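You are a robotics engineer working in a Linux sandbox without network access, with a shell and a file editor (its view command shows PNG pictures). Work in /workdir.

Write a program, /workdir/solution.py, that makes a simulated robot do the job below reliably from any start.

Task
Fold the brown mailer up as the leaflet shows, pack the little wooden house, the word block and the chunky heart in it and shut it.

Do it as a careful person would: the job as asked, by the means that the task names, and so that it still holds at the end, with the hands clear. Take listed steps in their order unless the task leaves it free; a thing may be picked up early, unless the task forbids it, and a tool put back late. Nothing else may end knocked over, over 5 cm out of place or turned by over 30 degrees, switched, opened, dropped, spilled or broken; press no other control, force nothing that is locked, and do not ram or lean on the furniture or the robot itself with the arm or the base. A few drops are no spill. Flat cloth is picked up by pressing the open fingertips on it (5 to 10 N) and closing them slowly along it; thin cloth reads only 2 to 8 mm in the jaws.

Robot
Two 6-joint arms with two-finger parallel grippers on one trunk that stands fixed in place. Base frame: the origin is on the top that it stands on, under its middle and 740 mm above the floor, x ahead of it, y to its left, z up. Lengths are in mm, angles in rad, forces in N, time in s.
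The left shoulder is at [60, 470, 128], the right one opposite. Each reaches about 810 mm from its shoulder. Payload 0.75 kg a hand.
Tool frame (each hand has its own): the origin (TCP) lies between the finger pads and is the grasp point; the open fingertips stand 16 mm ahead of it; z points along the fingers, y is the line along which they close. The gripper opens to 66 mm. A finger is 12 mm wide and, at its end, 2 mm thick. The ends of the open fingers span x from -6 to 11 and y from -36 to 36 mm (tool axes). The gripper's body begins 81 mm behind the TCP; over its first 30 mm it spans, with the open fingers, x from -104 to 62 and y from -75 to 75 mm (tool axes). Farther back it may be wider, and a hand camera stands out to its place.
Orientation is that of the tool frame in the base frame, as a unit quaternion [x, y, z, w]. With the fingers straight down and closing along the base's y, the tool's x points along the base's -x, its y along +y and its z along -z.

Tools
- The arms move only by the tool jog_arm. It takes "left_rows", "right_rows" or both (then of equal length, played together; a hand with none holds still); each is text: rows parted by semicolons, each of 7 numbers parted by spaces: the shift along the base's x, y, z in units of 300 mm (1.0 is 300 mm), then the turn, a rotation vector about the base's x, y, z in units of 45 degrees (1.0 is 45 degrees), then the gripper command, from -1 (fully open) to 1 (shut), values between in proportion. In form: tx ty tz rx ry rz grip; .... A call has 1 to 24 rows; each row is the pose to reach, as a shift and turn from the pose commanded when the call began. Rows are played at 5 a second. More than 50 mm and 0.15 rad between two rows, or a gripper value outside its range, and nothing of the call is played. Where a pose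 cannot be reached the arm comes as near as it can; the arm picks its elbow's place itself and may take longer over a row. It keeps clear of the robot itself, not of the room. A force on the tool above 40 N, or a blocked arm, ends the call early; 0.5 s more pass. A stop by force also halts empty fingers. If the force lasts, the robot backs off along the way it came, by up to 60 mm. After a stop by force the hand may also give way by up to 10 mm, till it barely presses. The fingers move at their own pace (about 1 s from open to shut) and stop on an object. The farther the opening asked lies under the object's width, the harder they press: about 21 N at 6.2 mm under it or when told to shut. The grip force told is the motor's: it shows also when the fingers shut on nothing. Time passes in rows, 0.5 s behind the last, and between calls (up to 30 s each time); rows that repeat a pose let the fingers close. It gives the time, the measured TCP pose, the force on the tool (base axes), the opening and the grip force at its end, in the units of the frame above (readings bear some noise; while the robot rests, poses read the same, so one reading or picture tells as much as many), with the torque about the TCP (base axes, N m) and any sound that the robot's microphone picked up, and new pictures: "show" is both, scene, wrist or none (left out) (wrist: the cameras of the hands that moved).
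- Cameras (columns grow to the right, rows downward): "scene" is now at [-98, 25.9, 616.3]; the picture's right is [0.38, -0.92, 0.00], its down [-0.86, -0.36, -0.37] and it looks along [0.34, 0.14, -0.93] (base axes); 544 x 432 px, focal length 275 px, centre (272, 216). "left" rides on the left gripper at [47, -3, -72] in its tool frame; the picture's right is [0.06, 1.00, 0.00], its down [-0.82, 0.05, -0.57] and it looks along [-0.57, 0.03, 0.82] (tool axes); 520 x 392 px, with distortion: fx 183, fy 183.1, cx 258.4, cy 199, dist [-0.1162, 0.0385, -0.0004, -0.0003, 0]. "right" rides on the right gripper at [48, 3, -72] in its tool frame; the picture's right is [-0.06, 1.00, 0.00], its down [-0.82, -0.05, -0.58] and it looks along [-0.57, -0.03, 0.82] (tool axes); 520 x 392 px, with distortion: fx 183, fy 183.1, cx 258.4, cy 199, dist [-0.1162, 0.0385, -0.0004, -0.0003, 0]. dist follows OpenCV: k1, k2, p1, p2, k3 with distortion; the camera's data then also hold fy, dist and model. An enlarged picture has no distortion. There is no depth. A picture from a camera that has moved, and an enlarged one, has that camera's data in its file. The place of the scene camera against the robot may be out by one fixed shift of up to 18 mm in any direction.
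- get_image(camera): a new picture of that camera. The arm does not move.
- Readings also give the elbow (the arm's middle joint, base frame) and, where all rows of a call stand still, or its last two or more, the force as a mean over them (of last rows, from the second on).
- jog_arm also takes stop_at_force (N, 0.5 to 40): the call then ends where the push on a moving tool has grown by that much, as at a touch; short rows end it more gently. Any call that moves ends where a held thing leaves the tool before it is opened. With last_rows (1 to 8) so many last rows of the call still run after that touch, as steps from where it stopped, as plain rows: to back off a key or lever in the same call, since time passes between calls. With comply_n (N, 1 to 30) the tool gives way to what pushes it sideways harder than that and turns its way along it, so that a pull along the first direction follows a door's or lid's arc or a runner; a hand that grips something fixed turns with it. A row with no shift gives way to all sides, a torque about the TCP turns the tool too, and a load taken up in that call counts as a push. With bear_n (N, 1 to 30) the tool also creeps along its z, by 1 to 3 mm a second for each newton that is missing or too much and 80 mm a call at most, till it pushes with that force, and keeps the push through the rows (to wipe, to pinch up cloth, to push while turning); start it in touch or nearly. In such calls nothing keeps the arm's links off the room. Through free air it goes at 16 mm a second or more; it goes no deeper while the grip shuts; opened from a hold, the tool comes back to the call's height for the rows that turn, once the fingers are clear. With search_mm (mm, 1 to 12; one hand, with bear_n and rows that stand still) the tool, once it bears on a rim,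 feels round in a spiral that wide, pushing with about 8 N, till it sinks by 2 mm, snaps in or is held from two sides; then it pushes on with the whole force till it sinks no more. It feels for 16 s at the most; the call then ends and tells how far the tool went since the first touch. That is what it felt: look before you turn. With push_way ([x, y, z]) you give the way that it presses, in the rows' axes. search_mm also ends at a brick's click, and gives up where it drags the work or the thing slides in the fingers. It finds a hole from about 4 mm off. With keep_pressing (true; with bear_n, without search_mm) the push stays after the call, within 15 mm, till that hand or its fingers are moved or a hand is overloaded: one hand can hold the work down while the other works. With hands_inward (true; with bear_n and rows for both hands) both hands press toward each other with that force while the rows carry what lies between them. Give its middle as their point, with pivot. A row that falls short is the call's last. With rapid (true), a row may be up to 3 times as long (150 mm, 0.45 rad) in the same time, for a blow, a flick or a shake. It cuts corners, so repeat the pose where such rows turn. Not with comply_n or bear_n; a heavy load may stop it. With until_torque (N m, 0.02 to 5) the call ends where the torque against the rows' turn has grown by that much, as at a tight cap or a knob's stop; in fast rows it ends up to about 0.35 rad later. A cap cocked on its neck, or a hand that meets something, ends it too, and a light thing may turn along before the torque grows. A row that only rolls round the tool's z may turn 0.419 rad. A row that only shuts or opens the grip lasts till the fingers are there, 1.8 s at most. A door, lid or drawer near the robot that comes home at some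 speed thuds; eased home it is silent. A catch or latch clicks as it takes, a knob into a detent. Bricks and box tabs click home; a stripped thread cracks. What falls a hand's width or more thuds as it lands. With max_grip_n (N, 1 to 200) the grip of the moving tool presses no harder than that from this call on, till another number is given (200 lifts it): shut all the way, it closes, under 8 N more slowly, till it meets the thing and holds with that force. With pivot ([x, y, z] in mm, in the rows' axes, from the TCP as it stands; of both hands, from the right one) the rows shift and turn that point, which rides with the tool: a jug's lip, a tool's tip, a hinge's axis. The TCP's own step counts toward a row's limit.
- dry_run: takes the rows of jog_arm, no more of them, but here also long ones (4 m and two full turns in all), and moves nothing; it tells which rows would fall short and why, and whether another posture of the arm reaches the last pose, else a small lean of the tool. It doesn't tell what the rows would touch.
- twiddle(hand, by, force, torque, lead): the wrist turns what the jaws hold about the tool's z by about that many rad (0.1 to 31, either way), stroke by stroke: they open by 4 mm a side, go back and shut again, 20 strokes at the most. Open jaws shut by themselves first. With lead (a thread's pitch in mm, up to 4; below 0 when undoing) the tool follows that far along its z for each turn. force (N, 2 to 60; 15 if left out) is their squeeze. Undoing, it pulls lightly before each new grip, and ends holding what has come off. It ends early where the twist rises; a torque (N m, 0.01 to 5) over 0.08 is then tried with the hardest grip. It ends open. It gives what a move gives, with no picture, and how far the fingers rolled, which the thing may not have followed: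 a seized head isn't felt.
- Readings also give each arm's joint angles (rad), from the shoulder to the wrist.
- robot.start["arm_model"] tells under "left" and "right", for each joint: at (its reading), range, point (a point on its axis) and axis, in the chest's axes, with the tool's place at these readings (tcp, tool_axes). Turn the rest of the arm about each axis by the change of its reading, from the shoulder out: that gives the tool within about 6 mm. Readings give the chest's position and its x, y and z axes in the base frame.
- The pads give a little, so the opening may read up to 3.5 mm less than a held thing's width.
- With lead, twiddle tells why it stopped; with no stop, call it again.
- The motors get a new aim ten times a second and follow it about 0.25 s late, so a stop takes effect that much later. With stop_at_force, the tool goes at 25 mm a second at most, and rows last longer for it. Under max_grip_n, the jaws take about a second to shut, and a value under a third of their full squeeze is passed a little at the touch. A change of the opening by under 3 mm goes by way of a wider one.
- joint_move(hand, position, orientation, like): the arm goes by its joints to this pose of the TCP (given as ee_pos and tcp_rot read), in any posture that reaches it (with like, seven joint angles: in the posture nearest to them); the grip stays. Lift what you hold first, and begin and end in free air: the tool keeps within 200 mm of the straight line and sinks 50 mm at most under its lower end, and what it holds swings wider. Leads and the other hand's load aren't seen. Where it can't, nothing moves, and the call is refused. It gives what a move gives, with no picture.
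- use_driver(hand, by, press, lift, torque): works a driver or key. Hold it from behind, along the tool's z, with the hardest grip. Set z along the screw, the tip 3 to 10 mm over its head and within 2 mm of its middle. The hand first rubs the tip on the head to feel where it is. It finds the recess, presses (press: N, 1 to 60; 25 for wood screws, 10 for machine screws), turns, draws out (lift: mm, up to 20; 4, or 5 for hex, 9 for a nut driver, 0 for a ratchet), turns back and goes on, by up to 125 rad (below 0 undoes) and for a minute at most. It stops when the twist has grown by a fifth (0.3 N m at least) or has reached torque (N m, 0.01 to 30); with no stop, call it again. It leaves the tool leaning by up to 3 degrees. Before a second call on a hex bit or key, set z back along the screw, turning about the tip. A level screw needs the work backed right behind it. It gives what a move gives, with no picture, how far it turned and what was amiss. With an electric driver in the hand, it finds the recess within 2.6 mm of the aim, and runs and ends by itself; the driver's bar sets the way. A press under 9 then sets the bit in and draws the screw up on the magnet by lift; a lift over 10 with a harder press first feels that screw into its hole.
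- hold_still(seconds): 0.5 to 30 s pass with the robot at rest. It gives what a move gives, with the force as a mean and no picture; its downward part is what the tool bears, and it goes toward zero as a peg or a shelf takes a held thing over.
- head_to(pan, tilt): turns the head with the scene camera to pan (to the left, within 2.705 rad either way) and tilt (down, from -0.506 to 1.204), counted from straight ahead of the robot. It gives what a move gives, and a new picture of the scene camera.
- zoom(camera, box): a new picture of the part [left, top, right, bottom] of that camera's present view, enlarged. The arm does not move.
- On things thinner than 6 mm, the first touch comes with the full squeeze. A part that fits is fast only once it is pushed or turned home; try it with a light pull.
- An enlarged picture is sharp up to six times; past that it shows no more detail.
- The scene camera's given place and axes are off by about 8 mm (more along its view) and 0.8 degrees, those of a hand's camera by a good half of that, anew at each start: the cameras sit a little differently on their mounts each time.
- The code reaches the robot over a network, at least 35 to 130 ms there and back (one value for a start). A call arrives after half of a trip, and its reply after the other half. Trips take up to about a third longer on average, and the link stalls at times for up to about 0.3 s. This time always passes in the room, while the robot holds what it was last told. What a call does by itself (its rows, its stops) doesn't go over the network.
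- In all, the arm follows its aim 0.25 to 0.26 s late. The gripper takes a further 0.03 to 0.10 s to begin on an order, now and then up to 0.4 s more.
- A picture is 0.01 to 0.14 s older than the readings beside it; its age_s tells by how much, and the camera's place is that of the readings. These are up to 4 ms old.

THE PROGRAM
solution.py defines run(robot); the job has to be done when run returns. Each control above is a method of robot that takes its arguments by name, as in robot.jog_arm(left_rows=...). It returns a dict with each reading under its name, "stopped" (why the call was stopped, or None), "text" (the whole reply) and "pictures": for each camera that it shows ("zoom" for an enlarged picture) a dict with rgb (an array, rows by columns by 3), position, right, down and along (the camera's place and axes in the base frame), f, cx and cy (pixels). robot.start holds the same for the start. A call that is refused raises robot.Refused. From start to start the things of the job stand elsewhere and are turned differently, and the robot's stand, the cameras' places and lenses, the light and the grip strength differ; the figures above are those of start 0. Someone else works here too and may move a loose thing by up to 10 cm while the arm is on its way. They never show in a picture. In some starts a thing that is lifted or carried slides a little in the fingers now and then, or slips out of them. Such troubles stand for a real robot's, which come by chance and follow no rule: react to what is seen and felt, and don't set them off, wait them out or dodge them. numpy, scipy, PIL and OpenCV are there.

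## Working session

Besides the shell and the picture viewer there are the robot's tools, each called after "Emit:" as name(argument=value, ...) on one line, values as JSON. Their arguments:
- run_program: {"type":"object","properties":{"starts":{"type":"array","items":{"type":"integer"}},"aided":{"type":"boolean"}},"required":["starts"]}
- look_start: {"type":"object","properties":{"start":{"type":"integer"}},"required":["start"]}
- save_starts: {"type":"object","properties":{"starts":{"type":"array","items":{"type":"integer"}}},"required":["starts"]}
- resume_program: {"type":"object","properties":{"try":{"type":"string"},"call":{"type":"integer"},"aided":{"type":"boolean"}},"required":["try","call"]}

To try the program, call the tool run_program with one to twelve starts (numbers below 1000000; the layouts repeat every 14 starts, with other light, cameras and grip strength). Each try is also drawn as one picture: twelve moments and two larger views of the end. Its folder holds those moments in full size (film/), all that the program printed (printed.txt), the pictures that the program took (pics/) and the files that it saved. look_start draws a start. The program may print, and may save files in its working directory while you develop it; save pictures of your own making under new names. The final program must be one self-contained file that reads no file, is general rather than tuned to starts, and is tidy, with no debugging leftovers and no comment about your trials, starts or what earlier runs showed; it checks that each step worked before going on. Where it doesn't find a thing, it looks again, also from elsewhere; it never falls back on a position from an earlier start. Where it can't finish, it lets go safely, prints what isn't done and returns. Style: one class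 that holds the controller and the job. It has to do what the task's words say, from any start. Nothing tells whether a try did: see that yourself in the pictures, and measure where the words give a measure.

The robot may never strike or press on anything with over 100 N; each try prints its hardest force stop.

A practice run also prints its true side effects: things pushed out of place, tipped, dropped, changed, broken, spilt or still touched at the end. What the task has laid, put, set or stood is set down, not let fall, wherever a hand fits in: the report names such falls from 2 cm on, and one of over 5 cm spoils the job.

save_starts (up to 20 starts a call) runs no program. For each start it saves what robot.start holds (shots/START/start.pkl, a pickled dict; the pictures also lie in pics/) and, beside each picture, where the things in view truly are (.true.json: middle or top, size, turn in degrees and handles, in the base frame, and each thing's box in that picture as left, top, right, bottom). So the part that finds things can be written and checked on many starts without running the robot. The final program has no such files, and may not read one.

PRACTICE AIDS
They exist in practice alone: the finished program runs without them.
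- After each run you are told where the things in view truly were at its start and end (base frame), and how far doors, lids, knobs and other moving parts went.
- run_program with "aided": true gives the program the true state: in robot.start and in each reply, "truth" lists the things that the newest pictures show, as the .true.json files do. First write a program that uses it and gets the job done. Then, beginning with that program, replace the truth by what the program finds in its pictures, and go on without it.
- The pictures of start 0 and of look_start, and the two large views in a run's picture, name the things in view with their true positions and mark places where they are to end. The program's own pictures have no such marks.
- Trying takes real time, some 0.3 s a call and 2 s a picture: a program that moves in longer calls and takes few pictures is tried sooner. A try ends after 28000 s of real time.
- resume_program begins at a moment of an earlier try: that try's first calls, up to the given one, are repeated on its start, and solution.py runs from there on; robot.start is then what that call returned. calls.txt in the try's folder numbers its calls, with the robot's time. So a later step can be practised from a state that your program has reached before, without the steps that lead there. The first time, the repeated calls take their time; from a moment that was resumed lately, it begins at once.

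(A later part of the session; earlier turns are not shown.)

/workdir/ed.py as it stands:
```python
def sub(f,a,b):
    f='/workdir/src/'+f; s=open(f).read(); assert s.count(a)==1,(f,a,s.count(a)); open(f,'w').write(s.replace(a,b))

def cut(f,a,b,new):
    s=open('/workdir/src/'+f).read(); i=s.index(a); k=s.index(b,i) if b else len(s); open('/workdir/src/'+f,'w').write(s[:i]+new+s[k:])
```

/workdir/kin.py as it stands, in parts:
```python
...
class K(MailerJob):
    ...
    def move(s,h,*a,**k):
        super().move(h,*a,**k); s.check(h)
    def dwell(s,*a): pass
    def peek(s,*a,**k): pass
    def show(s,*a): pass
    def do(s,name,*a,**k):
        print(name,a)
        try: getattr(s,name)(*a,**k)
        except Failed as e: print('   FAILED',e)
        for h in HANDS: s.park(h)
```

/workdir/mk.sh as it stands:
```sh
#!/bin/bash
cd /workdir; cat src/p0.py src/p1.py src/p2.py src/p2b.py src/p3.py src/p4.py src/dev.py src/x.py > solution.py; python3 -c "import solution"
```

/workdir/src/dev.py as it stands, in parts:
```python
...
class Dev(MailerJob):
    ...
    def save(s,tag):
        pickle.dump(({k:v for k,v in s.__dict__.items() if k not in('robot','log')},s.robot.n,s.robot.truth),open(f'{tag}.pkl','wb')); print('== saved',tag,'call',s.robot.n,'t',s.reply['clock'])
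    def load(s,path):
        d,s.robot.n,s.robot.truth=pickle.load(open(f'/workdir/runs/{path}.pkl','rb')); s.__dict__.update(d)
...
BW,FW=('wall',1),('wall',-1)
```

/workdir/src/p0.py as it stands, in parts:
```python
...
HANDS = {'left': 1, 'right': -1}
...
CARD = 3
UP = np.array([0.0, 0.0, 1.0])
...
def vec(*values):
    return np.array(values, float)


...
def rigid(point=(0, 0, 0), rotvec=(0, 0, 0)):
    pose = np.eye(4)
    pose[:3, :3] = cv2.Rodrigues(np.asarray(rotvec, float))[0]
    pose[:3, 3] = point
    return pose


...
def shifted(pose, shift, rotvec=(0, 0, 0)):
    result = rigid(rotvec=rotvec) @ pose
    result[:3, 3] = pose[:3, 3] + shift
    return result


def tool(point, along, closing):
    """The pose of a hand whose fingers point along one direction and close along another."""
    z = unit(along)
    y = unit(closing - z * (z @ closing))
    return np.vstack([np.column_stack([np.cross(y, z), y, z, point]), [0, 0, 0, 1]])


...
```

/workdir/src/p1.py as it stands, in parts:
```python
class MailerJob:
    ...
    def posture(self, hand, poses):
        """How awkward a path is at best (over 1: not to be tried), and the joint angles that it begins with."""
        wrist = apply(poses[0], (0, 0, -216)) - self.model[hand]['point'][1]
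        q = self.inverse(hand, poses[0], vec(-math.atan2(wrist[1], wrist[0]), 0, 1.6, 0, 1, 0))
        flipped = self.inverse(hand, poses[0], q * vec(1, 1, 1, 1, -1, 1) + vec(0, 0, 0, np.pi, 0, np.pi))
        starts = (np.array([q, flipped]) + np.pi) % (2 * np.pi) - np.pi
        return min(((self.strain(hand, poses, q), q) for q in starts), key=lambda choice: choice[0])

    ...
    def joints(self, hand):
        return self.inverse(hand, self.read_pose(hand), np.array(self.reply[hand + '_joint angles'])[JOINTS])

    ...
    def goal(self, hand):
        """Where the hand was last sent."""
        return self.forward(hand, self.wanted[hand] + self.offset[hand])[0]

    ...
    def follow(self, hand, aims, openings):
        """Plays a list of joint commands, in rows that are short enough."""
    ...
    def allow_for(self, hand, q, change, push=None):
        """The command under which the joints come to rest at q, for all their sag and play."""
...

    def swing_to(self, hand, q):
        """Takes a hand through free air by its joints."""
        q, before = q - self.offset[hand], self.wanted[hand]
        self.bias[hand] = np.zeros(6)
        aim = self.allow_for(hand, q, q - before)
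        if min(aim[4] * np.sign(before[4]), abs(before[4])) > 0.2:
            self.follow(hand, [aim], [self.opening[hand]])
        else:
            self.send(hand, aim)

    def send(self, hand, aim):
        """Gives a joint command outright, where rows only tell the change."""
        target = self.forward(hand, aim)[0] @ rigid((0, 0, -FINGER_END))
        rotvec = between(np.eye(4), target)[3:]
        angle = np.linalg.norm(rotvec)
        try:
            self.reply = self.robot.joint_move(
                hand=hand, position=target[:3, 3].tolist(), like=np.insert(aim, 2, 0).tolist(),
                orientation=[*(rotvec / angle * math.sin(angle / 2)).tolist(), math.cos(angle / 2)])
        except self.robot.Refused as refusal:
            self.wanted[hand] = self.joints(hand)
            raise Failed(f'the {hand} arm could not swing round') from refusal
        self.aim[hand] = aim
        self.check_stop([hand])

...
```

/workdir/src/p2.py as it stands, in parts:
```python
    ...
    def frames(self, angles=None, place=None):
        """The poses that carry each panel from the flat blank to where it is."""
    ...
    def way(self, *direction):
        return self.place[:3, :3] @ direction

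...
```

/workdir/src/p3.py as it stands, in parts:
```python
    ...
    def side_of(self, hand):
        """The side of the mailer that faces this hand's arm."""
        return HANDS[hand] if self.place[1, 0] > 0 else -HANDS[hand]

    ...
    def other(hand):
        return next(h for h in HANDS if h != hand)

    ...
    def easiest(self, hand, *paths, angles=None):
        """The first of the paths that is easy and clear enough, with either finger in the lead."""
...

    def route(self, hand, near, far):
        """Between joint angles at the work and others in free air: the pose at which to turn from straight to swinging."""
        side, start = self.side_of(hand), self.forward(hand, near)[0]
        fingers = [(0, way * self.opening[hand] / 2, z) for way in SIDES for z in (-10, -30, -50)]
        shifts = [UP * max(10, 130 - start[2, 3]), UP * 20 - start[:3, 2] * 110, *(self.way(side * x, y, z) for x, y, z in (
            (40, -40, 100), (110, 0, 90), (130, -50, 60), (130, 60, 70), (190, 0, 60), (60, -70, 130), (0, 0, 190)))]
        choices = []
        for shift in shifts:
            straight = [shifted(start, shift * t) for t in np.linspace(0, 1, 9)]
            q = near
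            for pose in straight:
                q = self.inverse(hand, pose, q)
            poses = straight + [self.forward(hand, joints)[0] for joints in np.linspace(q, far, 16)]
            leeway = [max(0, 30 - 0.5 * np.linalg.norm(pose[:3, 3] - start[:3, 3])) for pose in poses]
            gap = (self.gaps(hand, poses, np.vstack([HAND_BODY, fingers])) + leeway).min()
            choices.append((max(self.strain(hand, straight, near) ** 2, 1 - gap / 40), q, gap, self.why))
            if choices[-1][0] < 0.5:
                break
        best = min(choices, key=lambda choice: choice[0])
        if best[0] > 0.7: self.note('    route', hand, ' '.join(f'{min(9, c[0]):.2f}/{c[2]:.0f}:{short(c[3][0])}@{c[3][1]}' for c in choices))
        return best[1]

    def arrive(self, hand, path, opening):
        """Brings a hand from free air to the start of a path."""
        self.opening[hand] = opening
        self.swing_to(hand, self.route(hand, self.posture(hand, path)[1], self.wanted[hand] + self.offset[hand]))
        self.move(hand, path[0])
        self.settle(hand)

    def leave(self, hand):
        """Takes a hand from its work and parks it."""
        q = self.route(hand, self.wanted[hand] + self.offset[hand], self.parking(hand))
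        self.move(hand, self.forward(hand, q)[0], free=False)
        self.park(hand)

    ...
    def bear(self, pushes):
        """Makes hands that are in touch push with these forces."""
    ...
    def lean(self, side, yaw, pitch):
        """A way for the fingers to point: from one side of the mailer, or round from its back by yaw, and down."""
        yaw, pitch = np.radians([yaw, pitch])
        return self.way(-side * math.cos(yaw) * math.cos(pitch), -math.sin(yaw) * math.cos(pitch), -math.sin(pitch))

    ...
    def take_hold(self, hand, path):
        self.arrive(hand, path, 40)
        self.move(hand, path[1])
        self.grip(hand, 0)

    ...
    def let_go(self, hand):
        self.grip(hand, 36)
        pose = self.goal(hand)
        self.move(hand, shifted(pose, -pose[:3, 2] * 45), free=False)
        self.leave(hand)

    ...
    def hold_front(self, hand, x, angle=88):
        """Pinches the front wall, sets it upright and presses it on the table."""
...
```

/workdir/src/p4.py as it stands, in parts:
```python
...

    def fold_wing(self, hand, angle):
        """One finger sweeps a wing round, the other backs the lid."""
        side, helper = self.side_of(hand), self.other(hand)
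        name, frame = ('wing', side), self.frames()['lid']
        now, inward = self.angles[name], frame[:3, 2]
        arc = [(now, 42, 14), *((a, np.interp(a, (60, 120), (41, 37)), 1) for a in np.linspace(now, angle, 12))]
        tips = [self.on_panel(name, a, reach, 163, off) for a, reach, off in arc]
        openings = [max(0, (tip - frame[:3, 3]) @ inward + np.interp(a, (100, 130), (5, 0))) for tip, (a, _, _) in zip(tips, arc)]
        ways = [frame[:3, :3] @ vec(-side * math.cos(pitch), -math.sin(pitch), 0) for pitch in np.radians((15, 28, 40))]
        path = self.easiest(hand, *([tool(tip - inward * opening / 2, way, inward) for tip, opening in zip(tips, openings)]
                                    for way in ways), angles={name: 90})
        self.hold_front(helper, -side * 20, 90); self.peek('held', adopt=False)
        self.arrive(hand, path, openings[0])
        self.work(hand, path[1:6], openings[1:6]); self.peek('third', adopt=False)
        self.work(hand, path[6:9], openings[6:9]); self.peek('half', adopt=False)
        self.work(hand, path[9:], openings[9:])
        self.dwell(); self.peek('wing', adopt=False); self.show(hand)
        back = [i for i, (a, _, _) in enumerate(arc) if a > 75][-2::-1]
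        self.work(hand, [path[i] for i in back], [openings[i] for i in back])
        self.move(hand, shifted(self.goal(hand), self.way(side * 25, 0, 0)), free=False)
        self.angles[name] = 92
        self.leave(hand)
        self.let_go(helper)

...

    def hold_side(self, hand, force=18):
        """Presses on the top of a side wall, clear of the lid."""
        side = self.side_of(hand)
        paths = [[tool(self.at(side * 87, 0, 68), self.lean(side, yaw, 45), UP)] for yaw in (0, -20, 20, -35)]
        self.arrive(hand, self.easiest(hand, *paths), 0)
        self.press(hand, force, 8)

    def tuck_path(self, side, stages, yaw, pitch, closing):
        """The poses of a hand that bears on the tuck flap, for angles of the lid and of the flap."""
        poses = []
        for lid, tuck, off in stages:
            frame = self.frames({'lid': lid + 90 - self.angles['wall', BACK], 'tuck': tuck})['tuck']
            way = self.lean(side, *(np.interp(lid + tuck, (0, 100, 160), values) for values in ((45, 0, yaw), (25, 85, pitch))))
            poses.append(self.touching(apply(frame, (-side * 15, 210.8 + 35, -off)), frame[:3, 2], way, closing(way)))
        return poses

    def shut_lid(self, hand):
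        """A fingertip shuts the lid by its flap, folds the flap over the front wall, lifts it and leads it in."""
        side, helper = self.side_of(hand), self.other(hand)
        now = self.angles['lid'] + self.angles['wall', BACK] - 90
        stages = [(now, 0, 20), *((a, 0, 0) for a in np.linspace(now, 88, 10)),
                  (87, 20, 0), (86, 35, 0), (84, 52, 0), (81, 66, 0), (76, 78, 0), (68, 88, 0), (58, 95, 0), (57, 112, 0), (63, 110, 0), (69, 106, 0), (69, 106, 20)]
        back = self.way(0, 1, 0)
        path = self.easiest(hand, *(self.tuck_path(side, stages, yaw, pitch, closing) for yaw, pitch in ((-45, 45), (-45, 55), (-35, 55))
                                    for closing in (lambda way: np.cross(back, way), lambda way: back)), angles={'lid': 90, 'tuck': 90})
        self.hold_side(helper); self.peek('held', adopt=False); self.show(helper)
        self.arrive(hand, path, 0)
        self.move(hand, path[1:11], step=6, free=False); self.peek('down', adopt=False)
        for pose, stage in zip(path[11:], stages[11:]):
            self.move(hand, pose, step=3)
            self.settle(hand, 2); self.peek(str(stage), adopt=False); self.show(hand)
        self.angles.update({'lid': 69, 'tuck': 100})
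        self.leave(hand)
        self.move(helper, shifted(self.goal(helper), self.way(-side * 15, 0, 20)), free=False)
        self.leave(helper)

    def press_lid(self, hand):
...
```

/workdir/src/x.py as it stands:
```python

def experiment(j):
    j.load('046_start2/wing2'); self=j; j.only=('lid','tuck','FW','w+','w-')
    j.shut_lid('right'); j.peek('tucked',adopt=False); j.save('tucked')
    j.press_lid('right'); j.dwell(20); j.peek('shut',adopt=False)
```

```bash
cd /workdir; cat > e_.py <<'E'
from ed import sub,cut
sub('p4.py',"(-side * 15, 210.8 + 35, -off)","(-side * 45, 210.8 + 38, -off)")
sub('p4.py',"(87, 20, 0), (86, 35, 0), (84, 52, 0), (81, 66, 0), (76, 78, 0), (68, 88, 0), (58, 95, 0), (57, 112, 0), (63, 110, 0), (69, 106, 0), (69, 106, 20)]",
 "(89, 20, 0), (89, 35, 0), (88, 50, 0), (86, 62, 0), (83, 73, 0), (76, 82, 0), (68, 89, 0), (58, 97, 0), (57, 111, 0), (62, 109, 0), (66, 106, 0), (66, 106, 20)]")
sub('p4.py',"force=18","force=24")
sub('p4.py',"""        self.hold_side(helper); self.peek('held', adopt=False); self.show(helper)
""","")
sub('p4.py',"""        back = self.way(0, 1, 0)
""","""        self.hold_side(helper); self.peek('held', adopt=False); self.show(helper)
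        back = self.way(0, 1, 0)
""")
sub('p4.py',"((-45, 45), (-45, 55), (-35, 55))","((-45, 45), (-45, 55), (-35, 55), (-28, 45))")
sub('p4.py',"(25, 85, pitch)","(25, top, pitch)")
sub('p4.py',"def tuck_path(self, side, stages, yaw, pitch, closing)","def tuck_path(self, side, stages, yaw, pitch, top, closing)")
sub('p4.py',"""self.tuck_path(side, stages, yaw, pitch, closing) for yaw""","""self.tuck_path(side, stages, yaw, pitch, top, closing) for top in (80, 65, 35) for yaw""")
sub('p4.py',"side * 87, 0, 68), self.lean(side, yaw, 45), UP)] for yaw in (0, -20, 20, -35)]","side * 87, 15, 68), self.lean(side, yaw, 40), UP)] for yaw in (20, 0, -20, -35)]")
E
python3 e_.py; ./mk.sh; cat > t.py <<'E'
from kin import *
for pl in ((204,-11,-79),(210,-50,-90),(210,-30,-75)):
    j=K(*pl,FW=90,BW=90,epb=90,emb=90,epf=90,emf=90,op=90,om=90,tp=90,tm=90,ip=90,im=90,wp=92,wm=92); print(pl)
    for h in HANDS:
        j.angles.update({'lid':0,'tuck':0}); j.do('shut_lid',h)
E
python3 t.py | cut -c1-420
```

```text
(204, -11, -79)
shut_lid ('left',)
    easiest right *0.2/40 0.2/40
    easiest left 9.0/39 9.0/39 9.0/43 9.0/29 4.6/45 9.0/45 3.0/47 9.0/27 1.0/40 9.0/40 *0.9/43 9.0/23 0.9/26 9.0/26 1.6/33 9.0/14 9.0/35 9.0/35 9.0/42 9.0/25 4.6/40 9.0/40 3.0/45 9.0/29 1.0/37 9.0/37 1.0/41 9.0/23 0.9/25 9.0/25 1.7/32 9.0/14 9.0/9:o-@10 9.0/9:o-@10 9.0/29 9.0/4:o-@10 9.0/9:o-@10 9.0/9:o-@10 9.0/29 9.0/4:o-@10 9.0/9:o-@10 9.0/9:o-@10 5.0/29 9.0/4:o-@10 9.0/9:o-@10 9.0/9:o-@10 6.5/27 9.0/4:o-@10
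    route left 0.81/35:FW@0 9.00/44:FW@0 9.00/44:FW@0 3.91/26:FW@0 9.00/40:FW@0 1.02/-1:lid@3 7.79/20:FW@0 9.00/44:FW@0 0.80/36:FW@0
shut_lid ('right',)
    easiest left 0.3/40 *0.3/40
    easiest right 0.8/39 9.0/39 9.0/29 2.8/43 0.6/45 9.0/45 9.0/27 1.8/47 *0.5/40 9.0/40
(210, -50, -90)
shut_lid ('left',)
    easiest right *0.2/40 0.2/40
    easiest left 9.0/39 9.0/39 9.0/43 9.0/29 1.2/45 9.0/45 1.0/47 9.0/27 0.6/40 9.0/40 0.7/43 9.0/23 *0.6/26 9.0/26 1.0/33 9.0/14 9.0/35 9.0/35 9.0/42 9.0/25 1.2/40 9.0/40 1.0/45 9.0/29 0.6/37 9.0/37 0.7/41 9.0/23 0.6/25 9.0/25 1.0/32 9.0/14 9.0/9:o-@10 9.0/9:o-@10 9.0/29 9.0/4:o-@10 9.0/9:o-@10 9.0/9:o-@10 3.4/29 9.0/4:o-@10 9.0/9:o-@10 9.0/9:o-@10 9.0/29 9.0/4:o-@10 9.0/9:o-@10 9.0/9:o-@10 1.7/27 9.0/4:o-@10
shut_lid ('right',)
    easiest left 0.2/40 *0.2/40
    easiest right 0.6/39 9.0/39 9.0/29 1.5/43 *0.5/45 9.0/45
(210, -30, -75)
shut_lid ('left',)
    easiest right *0.2/40 0.2/40
    easiest left 9.0/39 9.0/39 9.0/43 9.0/29 2.4/45 2.4/45 2.0/47 9.0/27 1.1/40 1.1/40 *1.0/43 9.0/23 1.5/26 1.7/26 1.2/33 9.0/14 9.0/35 9.0/35 9.0/42 9.0/25 2.4/40 2.4/40 2.0/45 9.0/29 1.1/37 1.1/37 1.0/41 9.0/23 1.5/25 2.2/25 1.2/32 9.0/14 9.0/9:o-@10 9.0/9:o-@10 9.0/29 9.0/4:o-@10 9.0/9:o-@10 9.0/9:o-@10 9.0/29 9.0/4:o-@10 9.0/9:o-@10 9.0/9:o-@10 1.5/29 9.0/4:o-@10 9.0/9:o-@10 9.0/9:o-@10 1.5/27 9.0/4:o-@10
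    route left 0.96/35:FW@0 9.00/44:FW@0 9.00/44:FW@0 3.17/26:FW@0 9.00/39:FW@0 1.02/-1:lid@3 9.00/20:FW@0 9.00/44:FW@0 0.95/36:FW@0
shut_lid ('right',)
    easiest left 0.4/40 *0.3/40
    easiest right 0.6/39 1.3/39 9.0/29 0.6/43 *0.5/45 1.2/45
```

Emit:
resume_program(try="046_start2", call=623, aided=true)

```text
start 2: the program ran to its end; ended at 1814 s after 77 calls; force stops 0; side effects: none; picture: runs/049_start2/film.png
truly, at the start (base frame, mm): brown mailer middle [222.0, -42.0, 2.0], turned 91.0 degrees; little wooden house middle [217.0, 343.0, 13.0], turned -102.0 degrees; brown mailer inside top [218.0, -42.0, 3.0], turned 91.0 degrees; word block middle [209.0, 264.0, 13.0], turned 169.0 degrees; chunky heart middle [225.0, 424.0, 13.0], turned -178.0 degrees; brown mailer front wall middle [303.0, -41.0, 2.0], turned to 0.0 degrees (shut 90.0, open 0.0); brown mailer right front ear middle [300.0, 70.0, 2.0], turned to -0.0 degrees (shut 90.0, open 0.0); brown mailer right outer wall middle [221.0, 78.0, 2.0], turned to -0.0 degrees (shut 90.0, open 0.0); brown mailer right wall top middle [220.0, 110.0, 2.0], turned to 0.0 degrees (shut 90.0, open 0.0); brown mailer right inner wall middle [220.0, 141.0, 2.0], turned to 0.0 degrees (shut 90.0, open 0.0); brown mailer left front ear middle [303.0, -151.0, 2.0], turned to -0.0 degrees (shut 90.0, open 0.0); brown mailer back wall middle [141.0, -43.0, 2.0], turned to -0.0 degrees (shut 90.0, open 0.0); brown mailer right back ear middle [141.0, 68.0, 2.0], turned to 0.0 degrees (shut 90.0, open 0.0); brown mailer left outer wall middle [224.0, -161.0, 2.0], turned to -0.0 degrees (shut 90.0, open 0.0); brown mailer left wall top middle [224.0, -193.0, 2.0], turned to 0.0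 degrees (shut 90.0, open 0.0); brown mailer left back ear middle [144.0, -153.0, 2.0], turned to 0.0 degrees (shut 90.0, open 0.0)
truly, at the end (base frame, mm): brown mailer middle [216.0, -6.0, 2.0], turned -76.0 degrees; little wooden house middle [217.0, 343.0, 13.0], turned -102.0 degrees; brown mailer inside top [220.0, -5.0, 3.0], turned -76.0 degrees; word block middle [209.0, 263.0, 13.0], turned 169.0 degrees; chunky heart middle [225.0, 423.0, 13.0], turned -178.0 degrees; order tray middle [217.0, 343.0, 8.0], turned 174.0 degrees; brown mailer right wall top middle [237.0, -91.0, 58.0], turned to 94.0 degrees (shut 90.0, open 0.0); brown mailer right lid wing middle [233.0, -83.0, 71.0], turned to 92.6 degrees (shut 90.0, open 0.0); brown mailer right outer wall middle [238.0, -94.0, 30.0], turned to 89.5 degrees (shut 90.0, open 0.0); brown mailer right front ear middle [209.0, -98.0, 28.0], turned to 89.5 degrees (shut 90.0, open 0.0); brown mailer right inner wall middle [236.0, -87.0, 30.0], turned to 85.3 degrees (shut 90.0, open 0.0); brown mailer left wall top middle [195.0, 79.0, 58.0], turned to 95.0 degrees (shut 90.0, open 0.0); brown mailer left lid wing middle [195.0, 70.0, 71.0], turned to 93.3 degrees (shut 90.0, open 0.0); brown mailer left outer wall middle [194.0, 83.0, 30.0], turned to 89.5 degrees (shut 90.0, open 0.0); brown mailer left inner wall middle [196.0, 76.0, 30.0], turned to 84.3 degrees (shut 90.0, open 0.0); brown mailer tuck flap middle [162.0, -19.0, 122.0], turned to 24.1 degrees (shut 90.0, open 0.0)
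truly, parts that move: brown mailer front wall turns from 90 (shut) to 0 (open) degrees: 0 at the start, 0 to 91.4 on the way, 91.3 at the end; brown mailer right front ear turns from 90 (shut) to 0 (open) degrees: -0 at the start, -0 to 89.5 on the way, 89.5 at the end; brown mailer right outer wall turns from 90 (shut) to 0 (open) degrees: -0 at the start, -0 to 89.5 on the way, 89.5 at the end; brown mailer right wall top turns from 90 (shut) to 0 (open) degrees: 0 at the start, 0 to 94.1 on the way, 94 at the end; brown mailer right inner wall turns from 90 (shut) to 0 (open) degrees: 0 at the start, 0 to 85.3 on the way, 85.3 at the end; brown mailer left front ear turns from 90 (shut) to 0 (open) degrees: -0 at the start, -0 to 89.5 on the way, 89.5 at the end; brown mailer back wall turns from 90 (shut) to 0 (open) degrees: -0 at the start, -0 to 91.4 on the way, 90.7 at the end; brown mailer right back ear turns from 90 (shut) to 0 (open) degrees: 0 at the start, 0 to 0 on the way, 0 at the end
 r tip [-45.3 -87.6  53.3] err [-0.3  0.4  1.7] F [-1.4  1.9  8.8] w 0.2 q [ 82  16 105  10  31  62]
#643 (89, 35, 0): moved [-2.7 -0.5] -0.7 TRUE FW=91 lid=87 tuck=34 w+=93 w-=93
    r tip [-45.6 -85.5  42.6] err [-0.6 -0.5 -0.4] F [-1.8  0.2  9.8] w 0.2 q [ 84  16 109   3  25  71]
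#648 (88, 50, 0): moved [-2.7 -0.3] -0.6 TRUE FW=91 lid=86 tuck=45 w+=93 w-=93
    r tip [-44.5 -82.9  35.9] err [ 0.5 -2.8 -1.5] F [ 3.4 -6.8  5.2] w 0.2 q [ 86  16 111 -10  21  84]
#652 (86, 62, 0): moved [-2.6  0.3] -0.5 TRUE FW=91 lid=86 tuck=57 w+=93 w-=93
    r tip [-44.7 -75.1  35.3] err [ 0.3  0.3 -1.1] F [-4.9 -7.1  0.8] w 0.2 q [ 87  16 112 -23  20  98]
#654 (83, 73, 0): moved [-2.2  2.7] 0.5 tilt2 TRUE FW=91 lid=85 tuck=58 w+=93 w-=93
    r tip [-44.9 -72.   38.3] err [ 0.1 -1.3 -0.3] F [-1.5 -5.8 -0.8] w 0.2 q [ 88  16 111 -29  21 104]
#657 (76, 82, 0): moved [-2.5  4.3] 1.4 tilt2 TRUE FW=91 lid=87 tuck=46 w+=93 w-=93
    r tip [-45.1 -66.2  50.5] err [-0.1  1.2  0.4] F [-1.5 -4.9 -2.4] w 0.2 q [ 88  15 110 -30  23 104]
#662 (68, 89, 0): moved [-2.7  4.7] 1.7 tilt2 TRUE FW=91 lid=83 tuck=32 w+=93 w-=93
    r tip [-45.6 -63.2  65.1] err [-0.6  0.4  1.3] F [-3.6 -0.7 -0.3] w 0.2 q [ 87  14 109 -26  25 100]
#664 (58, 97, 0): moved [-2.9  5. ] 1.7 tilt2 TRUE FW=91 lid=77 tuck=32 w+=93 w-=93
    r tip [-44.5 -58.   79.5] err [ 0.5 -1.3 -0.7] F [-0.8 -2.  -3.6] w 0.2 q [ 86  12 108 -21  27  93]
#666 (57, 111, 0): moved [-2.9  5. ] 1.7 tilt2 TRUE FW=91 lid=79 tuck=31 w+=93 w-=93
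    r tip [-45.2 -49.7  77.9] err [-0.2 -1.3  0.1] F [ 5.2 -2.8  2.7] w 0.2 q [ 85  13 107 -23  27  95]
#669 (62, 109, 0): moved [-2.8  5.3] 1.8 tilt2 TRUE FW=91 lid=84 tuck=31 w+=93 w-=93
    r tip [-45.1 -50.5  69.1] err [-0.1  0.5 -0.4] F [-2.4  0.1  3.1] w 0.2 q [ 85  14 108 -25  25  97]
#671 (66, 106, 0): moved [-2.8  5.3] 1.8 tilt2 TRUE FW=91 lid=86 tuck=31 w+=93 w-=93
    r tip [-44.8 -53.2  63.6] err [0.2 0.2 0.6] F [-1.1  0.8  3.5] w 0.2 q [ 86  14 109 -27  24  99]
#674 (66, 106, 20): moved [-2.8  5.3] 1.8 tilt2 TRUE FW=91 lid=81 tuck=31 w+=93 w-=93
    r tip [-44.3 -73.7  64.9] err [ 0.7 -0.4 -0.8] F [-6.1  0.1 -1.3] w 0.2 q [ 89  13 110 -30  26 104]
#685 tucked: moved [-3.1  5.2] 1.9 TRUE w+=93 w-=93
== saved tucked call 685 t 1754.9
    easiest right *0.2/69 0.4/69
#693 pressed: moved [-3.7 12.7] 3.2 TRUE FW=91 lid=88 tuck=24 w+=93 w-=93
    r tip [ 19.1 -35.9  61.8] err [-0.9  1.9  2.7] F [1.9 0.5 9.4] w 0.2 q [ 76  13 105  -1  46  89]
#700 shut: moved [-3.4 12.7] 3.5 TRUE w+=93 w-=93
```

```bash
cd /workdir
cat > e_.py <<'E'
from ed import sub,cut
sub('p4.py',"    def fold_wing(",'''    def crease_tuck(self, hand, angle):
        """Pinches a corner of the tuck flap and turns it over, with the lid held upright by it."""
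        side, helper = self.side_of(hand), self.other(hand)
        lid, now = self.angles['lid'], self.angles['tuck']
        paths = []
        for slant, lean in ((50, 0), (62, 0), (50, -15), (62, -15), (40, -20)):
            pointing = -vec(side * math.sin(math.radians(slant)), math.cos(math.radians(slant)), 0)
            grasp = tool(vec(side * 47, 235, CARD / 2), pointing, UP)
            poses = [self.frames({'lid': a, 'tuck': b})['tuck'] @ grasp for a, b in np.linspace((lid, now), (lean, angle), 9)]
            paths.append([poses[0] @ rigid((0, 0, -50))] + poses)
        self.hold_front(helper, -side * 35, 90); self.peek('held', adopt=False)
        path = self.easiest(hand, *paths)
        self.take_hold(hand, path); self.peek('pinched', adopt=False)
        self.move(hand, path[2:6], step=6, free=False); self.peek('half', adopt=False); self.show(hand)
        self.move(hand, path[6:], step=6, free=False)
        self.dwell(); self.peek('tuck', adopt=False); self.show(hand)
        self.move(hand, path[-2:5:-1], step=6, free=False)
        self.angles['tuck'] = 62
        self.let_go(hand)
        self.let_go(helper)

    def fold_wing(''')
cut('p4.py',"        stages = [(now, 0, 20)","        self.hold_side(helper)",'''        tuck = self.angles['tuck']
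        stages = [(now, tuck, 20), *((*stage, 0) for stage in np.linspace((now, tuck), (45, 100), 6)),
                  (49, 108, 0), (53, 113, 0), (59, 112, 0), (64, 109, 0), (68, 106, 0), (68, 106, 20)]
''')
sub('p4.py',"210.8 + 38","210.8 + 32")
cut('p4.py',"        self.move(hand, path[1:11]","            self.move(hand, pose, step=3)","""        for pose, stage in zip(path[1:], stages[1:]):
""")
sub('p4.py',"self.peek(str(stage),","self.peek(str(np.round(stage)),")
sub('p4.py',"""self.lean(side, *(np.interp(lid + tuck, (0, 100, 160), values) for values in ((45, 0, yaw), (25, top, pitch))))""","""self.lean(side, *(np.interp(lid + tuck, (80, 150), values) for values in ((0, yaw), (top, pitch))))""")
sub('p4.py',"for top in (80, 65, 35)","for top in (70, 50)")
E
python3 e_.py; ./mk.sh; cat > t.py <<'E'
from kin import *
for pl in ((204,-11,-79),(210,-50,-90),(210,-30,-75)):
    j=K(*pl,FW=90,BW=90,epb=90,emb=90,epf=90,emf=90,op=90,om=90,tp=90,tm=90,ip=90,im=90); print(pl)
    for h in HANDS:
        j.angles.update({'lid':0,'tuck':0}); j.do('crease_tuck',h,118)
    for h in HANDS: j.do('fold_wing',h,158)
    for h in HANDS:
        j.angles.update({'lid':0,'tuck':62}); j.do('shut_lid',h)
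E
python3 t.py | cut -c1-250
```

```text
(204, -11, -79)
crease_tuck ('left', 118)
    easiest right 0.4/28 *0.4/22
    easiest left 9.0/29 0.6/11 9.0/25 1.2/18 9.0/25 0.6/17 9.0/9:w-@9 1.2/9:w-@9 9.0/18 *0.4/18
crease_tuck ('right', 118)
    easiest left *0.4/22 9.0/28
    easiest right 1.1/11 9.0/29 *0.3/18 0.7/25
fold_wing ('left', 158)
    easiest left 0.3/33 *0.2/37
    easiest right *0.4/-6:tuck@0 9.0/-6:tuck@0 0.3/-7:tuck@0 9.0/-7:tuck@0 0.3/-7:tuck@0 9.0/-7:tuck@0
fold_wing ('right', 158)
    easiest right *0.2/37 0.2/34
    easiest left *0.4/-6:tuck@0 9.0/-6:tuck@0 0.4/-7:tuck@0 9.0/-7:tuck@0 0.4/-7:tuck@0 9.0/-7:tuck@0
shut_lid ('left',)
    easiest right *0.2/40 0.2/40
    easiest left 9.0/47 9.0/47 9.0/51 9.0/28 4.1/63 6.4/63 2.7/60 9.0/41 0.9/59 9.0/59 0.9/55 9.0/37 0.9/34 9.0/34 1.6/40 9.0/17 9.0/47 9.0/47 9.0/51 9.0/28 4.1/63 6.4/63 2.7/60 9.0/41 0.9/59 9.0/59 *0.9/55 9.0/37 0.9/34 9.0/34 1.6/40 9.0/17
    route left 0.77/36:FW@0 9.00/43:FW@0 9.00/45:FW@0 3.38/26:FW@0 9.00/39:FW@0 1.01/-0:lid@3 6.37/19:FW@0 9.00/45:FW@0 0.76/37:FW@0
shut_lid ('right',)
    easiest left 0.3/40 *0.3/40
    easiest right 0.8/47 9.0/47 9.0/28 2.6/50 0.6/63 9.0/63 9.0/41 1.7/59 *0.5/59 9.0/59
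(210, -50, -90)
crease_tuck ('left', 118)
    easiest right *0.5/28 9.0/22
    easiest left 9.0/29 1.0/11 9.0/25 0.7/18 9.0/25 1.3/17 9.0/9:w-@9 0.6/9:w-@9 9.0/18 *0.5/18
crease_tuck ('right', 118)
    easiest left *0.4/22 0.4/28
    easiest right 9.0/11 9.0/29 *0.5/18 9.0/25
    route right 1.11/-4:w+@13 9.00/48:tuck@0 9.00/48:tuck@0 9.00/48:tuck@0 9.00/48:tuck@0 4.41/48:tuck@0 9.00/48:tuck@0 9.00/48:tuck@0 9.00/36:tuck@0
fold_wing ('left', 158)
    easiest left 0.2/33 *0.2/37
    easiest right *0.5/-6:tuck@0 9.0/-6:tuck@0 0.4/-7:tuck@0 9.0/-7:tuck@0 0.5/-7:tuck@0 0.2/-7:tuck@0
fold_wing ('right', 158)
    easiest right *0.2/37 0.2/34
    easiest left *0.3/-6:tuck@0 0.4/-6:tuck@0 0.3/-7:tuck@0 0.6/-7:tuck@0 0.3/-7:tuck@0 0.8/-7:tuck@0
shut_lid ('left',)
    easiest right *0.2/40 0.2/40
    easiest left 9.0/47 9.0/47 9.0/51 9.0/28 1.1/63 8.0/63 1.0/60 9.0/41 0.6/59 9.0/59 0.7/55 9.0/37 0.6/34 9.0/34 0.9/40 9.0/17 9.0/47 9.0/47 9.0/51 9.0/28 1.1/63 8.0/63 1.0/60 9.0/41 0.6/59 9.0/59 0.7/55 9.0/37 *0.6/34 9.0/34
shut_lid ('right',)
    easiest left 0.2/40 *0.2/40
    easiest right 0.6/47 9.0/47 9.0/28 1.4/50 *0.5/63 9.0/63
(210, -30, -75)
crease_tuck ('left', 118)
    easiest right 0.3/28 *0.3/22
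    easiest left 9.0/29 0.6/11 9.0/25 2.7/18 9.0/25 *0.6/17
crease_tuck ('right', 118)
    easiest left *0.4/22 1.3/28
    easiest right 0.6/11 9.0/29 0.4/18 *0.4/25
fold_wing ('left', 158)
    easiest left 0.5/33 *0.2/37
    easiest right *0.3/-6:tuck@0 0.3/-6:tuck@0 0.3/-7:tuck@0 0.2/-7:tuck@0 0.2/-7:tuck@0 0.2/-7:tuck@0
fold_wing ('right', 158)
    easiest right 0.2/37 *0.2/34
    easiest left *0.4/-6:tuck@0 1.5/-6:tuck@0 0.4/-7:tuck@0 4.9/-7:tuck@0 0.3/-7:tuck@0 9.0/-7:tuck@0
shut_lid ('left',)
    easiest right *0.2/40 0.2/40
    easiest left 9.0/47 9.0/47 9.0/51 9.0/28 2.3/63 2.3/63 1.8/60 9.0/41 1.1/59 1.1/59 *1.0/55 9.0/37 1.4/34 1.6/34 1.2/40 9.0/17 9.0/47 9.0/47 9.0/51 9.0/28 2.3/63 2.3/63 1.8/60 9.0/41 1.1/59 1.1/59 1.0/55 9.0/37 1.4/34 1.6/34 1.2/40 9.0/17
    route left 0.90/36:FW@0 9.00/43:FW@0 9.00/45:FW@0 2.78/26:FW@0 9.00/39:FW@0 1.01/-0:lid@3 9.00/19:FW@0 9.00/45:FW@0 0.88/37:FW@0
shut_lid ('right',)
    easiest left 0.4/40 *0.3/40
    easiest right *0.5/47 1.2/47
```

```bash
cd /workdir; cat > e_.py <<'E'
from ed import sub,cut
sub('p4.py',"self.hold_front(helper, -side * 35, 90); self.peek('held', adopt=False)","self.hold_side(helper); self.peek('held', adopt=False)")
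sub('p4.py',"self.hold_front(helper, -side * 20, 90); self.peek('held', adopt=False)","self.hold_side(helper); self.peek('held', adopt=False)")
sub('p4.py',"""        self.let_go(hand)
        self.let_go(helper)""","""        self.let_go(hand)
        self.release_side(helper)""")
sub('p4.py',"""        self.leave(hand)
        self.let_go(helper)""","""        self.leave(hand)
        self.release_side(helper)""")
sub('p4.py',"""        self.move(helper, shifted(self.goal(helper), self.way(-side * 15, 0, 20)), free=False)
        self.leave(helper)
""","""        self.release_side(helper)
""")
sub('p4.py',"    def tuck_path",'''    def release_side(self, hand):
        self.bear({hand: np.zeros(3)})
        self.move(hand, shifted(self.goal(hand), self.way(self.side_of(hand) * 15, 0, 20)), free=False)
        self.leave(hand)

    def tuck_path''')
sub('p4.py',"side * 87, 15, 68","side * 85.5, 15, 68")
E
python3 e_.py; cat > src/x.py <<'E'

def experiment(j):
    j.load('046_start2/side2'); self=j; j.only=('lid','tuck','BW','w+','w-')
    j.crease_tuck('right',118); j.peek('tuck','tuck','lid'); j.save('tuck')
    j.fold_wing('right',158); j.peek('wing',('wing',1),'lid')
    j.fold_wing('left',158); j.peek('wing',('wing',-1),'lid'); j.save('wing2')
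    j.shut_lid('right'); j.peek('tucked','lid','tuck'); j.save('tucked')
E
./mk.sh
```

```text
(no output)
```

Emit:
resume_program(try="046_start2", call=534, aided=true)

```text
start 2: the program ran to its end; ended at 1629 s after 71 calls; force stops 0; side effects: mailer left roll is still touched; picture: runs/050_start2/film.png
truly, at the start (base frame, mm): brown mailer middle [222.0, -42.0, 2.0], turned 91.0 degrees; little wooden house middle [217.0, 343.0, 13.0], turned -102.0 degrees; brown mailer inside top [218.0, -42.0, 3.0], turned 91.0 degrees; word block middle [209.0, 264.0, 13.0], turned 169.0 degrees; chunky heart middle [225.0, 424.0, 13.0], turned -178.0 degrees; brown mailer front wall middle [303.0, -41.0, 2.0], turned to 0.0 degrees (shut 90.0, open 0.0); brown mailer right front ear middle [300.0, 70.0, 2.0], turned to -0.0 degrees (shut 90.0, open 0.0); brown mailer right outer wall middle [221.0, 78.0, 2.0], turned to -0.0 degrees (shut 90.0, open 0.0); brown mailer right wall top middle [220.0, 110.0, 2.0], turned to 0.0 degrees (shut 90.0, open 0.0); brown mailer right inner wall middle [220.0, 141.0, 2.0], turned to 0.0 degrees (shut 90.0, open 0.0); brown mailer left front ear middle [303.0, -151.0, 2.0], turned to -0.0 degrees (shut 90.0, open 0.0); brown mailer back wall middle [141.0, -43.0, 2.0], turned to -0.0 degrees (shut 90.0, open 0.0); brown mailer right back ear middle [141.0, 68.0, 2.0], turned to 0.0 degrees (shut 90.0, open 0.0); brown mailer left outer wall middle [224.0, -161.0, 2.0], turned to -0.0 degrees (shut 90.0, open 0.0); brown mailer left wall top middle [224.0, -193.0, 2.0], turned to 0.0 degrees (shut 90.0, open 0.0); brown mailer left back ear middle [144.0, -153.0, 2.0], turned to 0.0 degrees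 (shut 90.0, open 0.0)
truly, at the end (base frame, mm): brown mailer middle [200.0, -9.0, 3.0], turned -78.0 degrees; little wooden house middle [217.0, 343.0, 13.0], turned -102.0 degrees; brown mailer inside top [204.0, -8.0, 4.0], turned -78.0 degrees; word block middle [209.0, 263.0, 13.0], turned 169.0 degrees; chunky heart middle [225.0, 423.0, 13.0], turned -178.0 degrees; brown mailer left wall top middle [181.0, 77.0, 58.0], turned to 95.2 degrees (shut 90.0, open 0.0); brown mailer left outer wall middle [181.0, 80.0, 30.0], turned to 89.5 degrees (shut 90.0, open 0.0); brown mailer left inner wall middle [182.0, 73.0, 30.0], turned to 84.0 degrees (shut 90.0, open 0.0); brown mailer left back ear middle [210.0, 83.0, 29.0], turned to 89.4 degrees (shut 90.0, open 0.0); brown mailer left front ear middle [152.0, 71.0, 29.0], turned to 89.4 degrees (shut 90.0, open 0.0); brown mailer right lid wing middle [248.0, -75.0, 113.0], turned to 98.7 degrees (shut 90.0, open 0.0); brown mailer left lid wing middle [233.0, 102.0, 110.0], turned to -5.3 degrees (shut 90.0, open 0.0); brown mailer right wall top middle [218.0, -94.0, 61.0], turned to 93.9 degrees (shut 90.0, open 0.0); brown mailer lid middle [252.0, 4.0, 111.0], turned to -1.0 degrees (shut 90.0, open 0.0); brown mailer back wall middle [251.0, 2.0, 32.0], turned to 89.9 degrees (shut 90.0, open 0.0); brown mailer right outer wall middle [219.0, -98.0, 33.0], turned to 89.5 degrees (shut 90.0, open 0.0)
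truly, parts that move: brown mailer front wall turns from 90 (shut) to 0 (open) degrees: 0 at the start, 0 to 89.7 on the way, 89.6 at the end; brown mailer right front ear turns from 90 (shut) to 0 (open) degrees: -0 at the start, -0 to 89.4 on the way, 89.4 at the end; brown mailer right outer wall turns from 90 (shut) to 0 (open) degrees: -0 at the start, -0 to 89.5 on the way, 89.5 at the end; brown mailer right wall top turns from 90 (shut) to 0 (open) degrees: 0 at the start, 0 to 94.7 on the way, 93.9 at the end; brown mailer right inner wall turns from 90 (shut) to 0 (open) degrees: 0 at the start, 0 to 85.3 on the way, 85.3 at the end; brown mailer left front ear turns from 90 (shut) to 0 (open) degrees: -0 at the start, -0 to 90 on the way, 89.4 at the end; brown mailer back wall turns from 90 (shut) to 0 (open) degrees: -0 at the start, -0 to 89.9 on the way, 89.9 at the end; brown mailer right back ear turns from 90 (shut) to 0 (open) degrees: 0 at the start, 0 to 0 on the way, 0 at the end
    easiest left 0.3/8:w-@0 0.3/8:w-@0 0.7/21 0.7/26 0.6/43 0.6/45 0.3/46 *0.3/46
#539 held: moved [-0.4 -0.4] -0.1 tilt1 TRUE BW=86 w-=-5
    easiest right 1.0/18 9.0/29 *0.3/16 0.8/24
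#545 pinched: moved [-0.7 -0.5] 0.2 tilt2 TRUE BW=86 w-=-5
#548 half: moved [-0.9 -0.1] 0.5 tilt1 TRUE BW=86 lid=3 tuck=56 w-=-5
    r tip [ 46.7  41.7 175.6] err [-0.3 -0.6  2.5] F [ 3.2 -1.7  6.4] w 2.0 q [ 58  -5 137 -37 -34 -34]
#552 tuck: moved [-1.9  0.9] 1.2 tilt1 TRUE BW=86 lid=3 tuck=116 w-=-5
    r tip [ 47.8  42.9 153.2] err [0.8 2.9 3.8] F [ 5.  -2.8  4.5] w 1.9 q [  59   19  142  -15  -85 -109]
#567 tuck: moved [-2.3  1.3] 1.7 SEEN 0.94 BW=87 FW=88 e+b=88 e+f=86 e-b=90 e-f=92 i+=89 i-=92 o+=89 o-=89 t+=89 t-=90 tuck=68 w-=-6 | ERR [ 0.3 -0.1] 0.0 i+=4 i-=8 t+=-5 t-=-5
== saved tuck call 567 t 1566.0
    easiest right *0.2/37 0.2/34
    easiest left 0.3/7:w-@0 0.3/7:w-@0 0.8/22 0.8/25 0.6/43 *0.5/44
#575 held: moved [-0.1 -0.4] 0.1 tilt2 TRUE BW=86 tuck=68 w-=-5
#586 third: moved [-1.  -2.9] -1.0 tilt2 TRUE lid=5 w+=35 w-=-5
#590 half: moved [-1.3 -3.8] -1.5 tilt2 TRUE lid=4 w+=91 w-=-5
#596 wing: moved [-2.  -2.6] -0.4 tilt1 TRUE lid=-4 tuck=68 w+=166 w-=-5
    r tip [ 44.5  52.3 112.7] err [-1.6  1.3  0.5] F [ 3.2 -3.4  2.3] w 18.0 q [ 43  16 124 -77 -62  40]
REFUSED 604 joint_move it found no way there; nothing moved
FAILED the right arm could not swing round
#605 failed: moved [-2.  -2.7] -0.3 tilt1 TRUE BW=90 w+=99 w-=-5
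    l tip [-85.9  11.7  60.2] err [-2.5 -2.1 -0.4] F [ 1.5  3.8 20.7] w 0.0 q [ 77   0 139  68 -16  40]
    r tip [110.5  42.6 130.2] err [0. 0. 0.] F [ 0.1  1.  -5.3] w 44.8 q [ 32   9 132 -85 -68  41]
```

```bash
cd /workdir; head -32 runs/050_start2/printed.txt | cut -c1-210
```

```text
    easiest left 0.3/8:w-@0 0.3/8:w-@0 0.7/21 0.7/26 0.6/43 0.6/45 0.3/46 *0.3/46
#539 held: moved [-0.4 -0.4] -0.1 tilt1 TRUE BW=86 w-=-5
    easiest right 1.0/18 9.0/29 *0.3/16 0.8/24
#545 pinched: moved [-0.7 -0.5] 0.2 tilt2 TRUE BW=86 w-=-5
#548 half: moved [-0.9 -0.1] 0.5 tilt1 TRUE BW=86 lid=3 tuck=56 w-=-5
    r tip [ 46.7  41.7 175.6] err [-0.3 -0.6  2.5] F [ 3.2 -1.7  6.4] w 2.0 q [ 58  -5 137 -37 -34 -34]
#552 tuck: moved [-1.9  0.9] 1.2 tilt1 TRUE BW=86 lid=3 tuck=116 w-=-5
    r tip [ 47.8  42.9 153.2] err [0.8 2.9 3.8] F [ 5.  -2.8  4.5] w 1.9 q [  59   19  142  -15  -85 -109]
#567 tuck: moved [-2.3  1.3] 1.7 SEEN 0.94 BW=87 FW=88 e+b=88 e+f=86 e-b=90 e-f=92 i+=89 i-=92 o+=89 o-=89 t+=89 t-=90 tuck=68 w-=-6 | ERR [ 0.3 -0.1] 0.0 i+=4 i-=8 t+=-5 t-=-5
== saved tuck call 567 t 1566.0
    easiest right *0.2/37 0.2/34
    easiest left 0.3/7:w-@0 0.3/7:w-@0 0.8/22 0.8/25 0.6/43 *0.5/44
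#575 held: moved [-0.1 -0.4] 0.1 tilt2 TRUE BW=86 tuck=68 w-=-5
#586 third: moved [-1.  -2.9] -1.0 tilt2 TRUE lid=5 w+=35 w-=-5
#590 half: moved [-1.3 -3.8] -1.5 tilt2 TRUE lid=4 w+=91 w-=-5
#596 wing: moved [-2.  -2.6] -0.4 tilt1 TRUE lid=-4 tuck=68 w+=166 w-=-5
    r tip [ 44.5  52.3 112.7] err [-1.6  1.3  0.5] F [ 3.2 -3.4  2.3] w 18.0 q [ 43  16 124 -77 -62  40]
REFUSED 604 joint_move it found no way there; nothing moved
FAILED the right arm could not swing round
#605 failed: moved [-2.  -2.7] -0.3 tilt1 TRUE BW=90 w+=99 w-=-5
    l tip [-85.9  11.7  60.2] err [-2.5 -2.1 -0.4] F [ 1.5  3.8 20.7] w 0.0 q [ 77   0 139  68 -16  40]
    r tip [110.5  42.6 130.2] err [0. 0. 0.] F [ 0.1  1.  -5.3] w 44.8 q [ 32   9 132 -85 -68  41]
```

```bash
cd /workdir
cat > e_.py <<'E'
from ed import sub,cut
cut('p1.py',"    def swing_to","    def send",'''    def swing_to(self, hand, q):
        """Takes a hand through free air by its joints. The wrist passes its straight pose at the parking place only."""
        q, before = q - self.offset[hand], self.wanted[hand]
        self.bias[hand] = np.zeros(6)
        if q[4] * before[4] < 0:
            relay = self.relay(hand, q if q[4] < 0 else before)
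            first, second = (np.r_[relay[:4], math.copysign(relay[4], end[4]), relay[5]] for end in (before, q))
            self.follow(hand, [first], [self.opening[hand]])
            self.wanted[hand] = first
            self.send(hand, second)
            before = second
        self.follow(hand, [self.allow_for(hand, q, q - before)], [self.opening[hand]])

    def relay(self, hand, q):
        """The joint angles at the parking place from which a hand can swing to q."""
        parking = self.parking(hand)
        return parking if q[4] > 0 else np.r_[parking[:3], q[3], -0.35, q[5]]

''')
sub('p3.py','''    def route(self, hand, near, far):
        """Between joint angles at the work and others in free air: the pose at which to turn from straight to swinging."""''',
'''    def route(self, hand, near):
        """Between joint angles at the work and the parking place: those at which to turn from straight to swinging."""''')
sub('p3.py',"np.linspace(q, far, 16)","np.linspace(q, self.relay(hand, q), 16)")
sub('p3.py',"self.posture(hand, path)[1], self.wanted[hand] + self.offset[hand]))","self.posture(hand, path)[1]))")
sub('p3.py',"self.wanted[hand] + self.offset[hand], self.parking(hand))","self.wanted[hand] + self.offset[hand])")
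E
python3 e_.py; cat > src/x.py <<'E'

def experiment(j):
    j.load('050_start2/tuck'); self=j; j.only=('lid','tuck','BW','w+','w-')
    j.fold_wing('right',155); j.peek('wing',('wing',1),'lid')
    j.fold_wing('left',155); j.peek('wing',('wing',-1),'lid'); j.save('wing2')
    j.shut_lid('right'); j.peek('tucked','lid','tuck'); j.save('tucked')
E
./mk.sh
```

```text
(no output)
```

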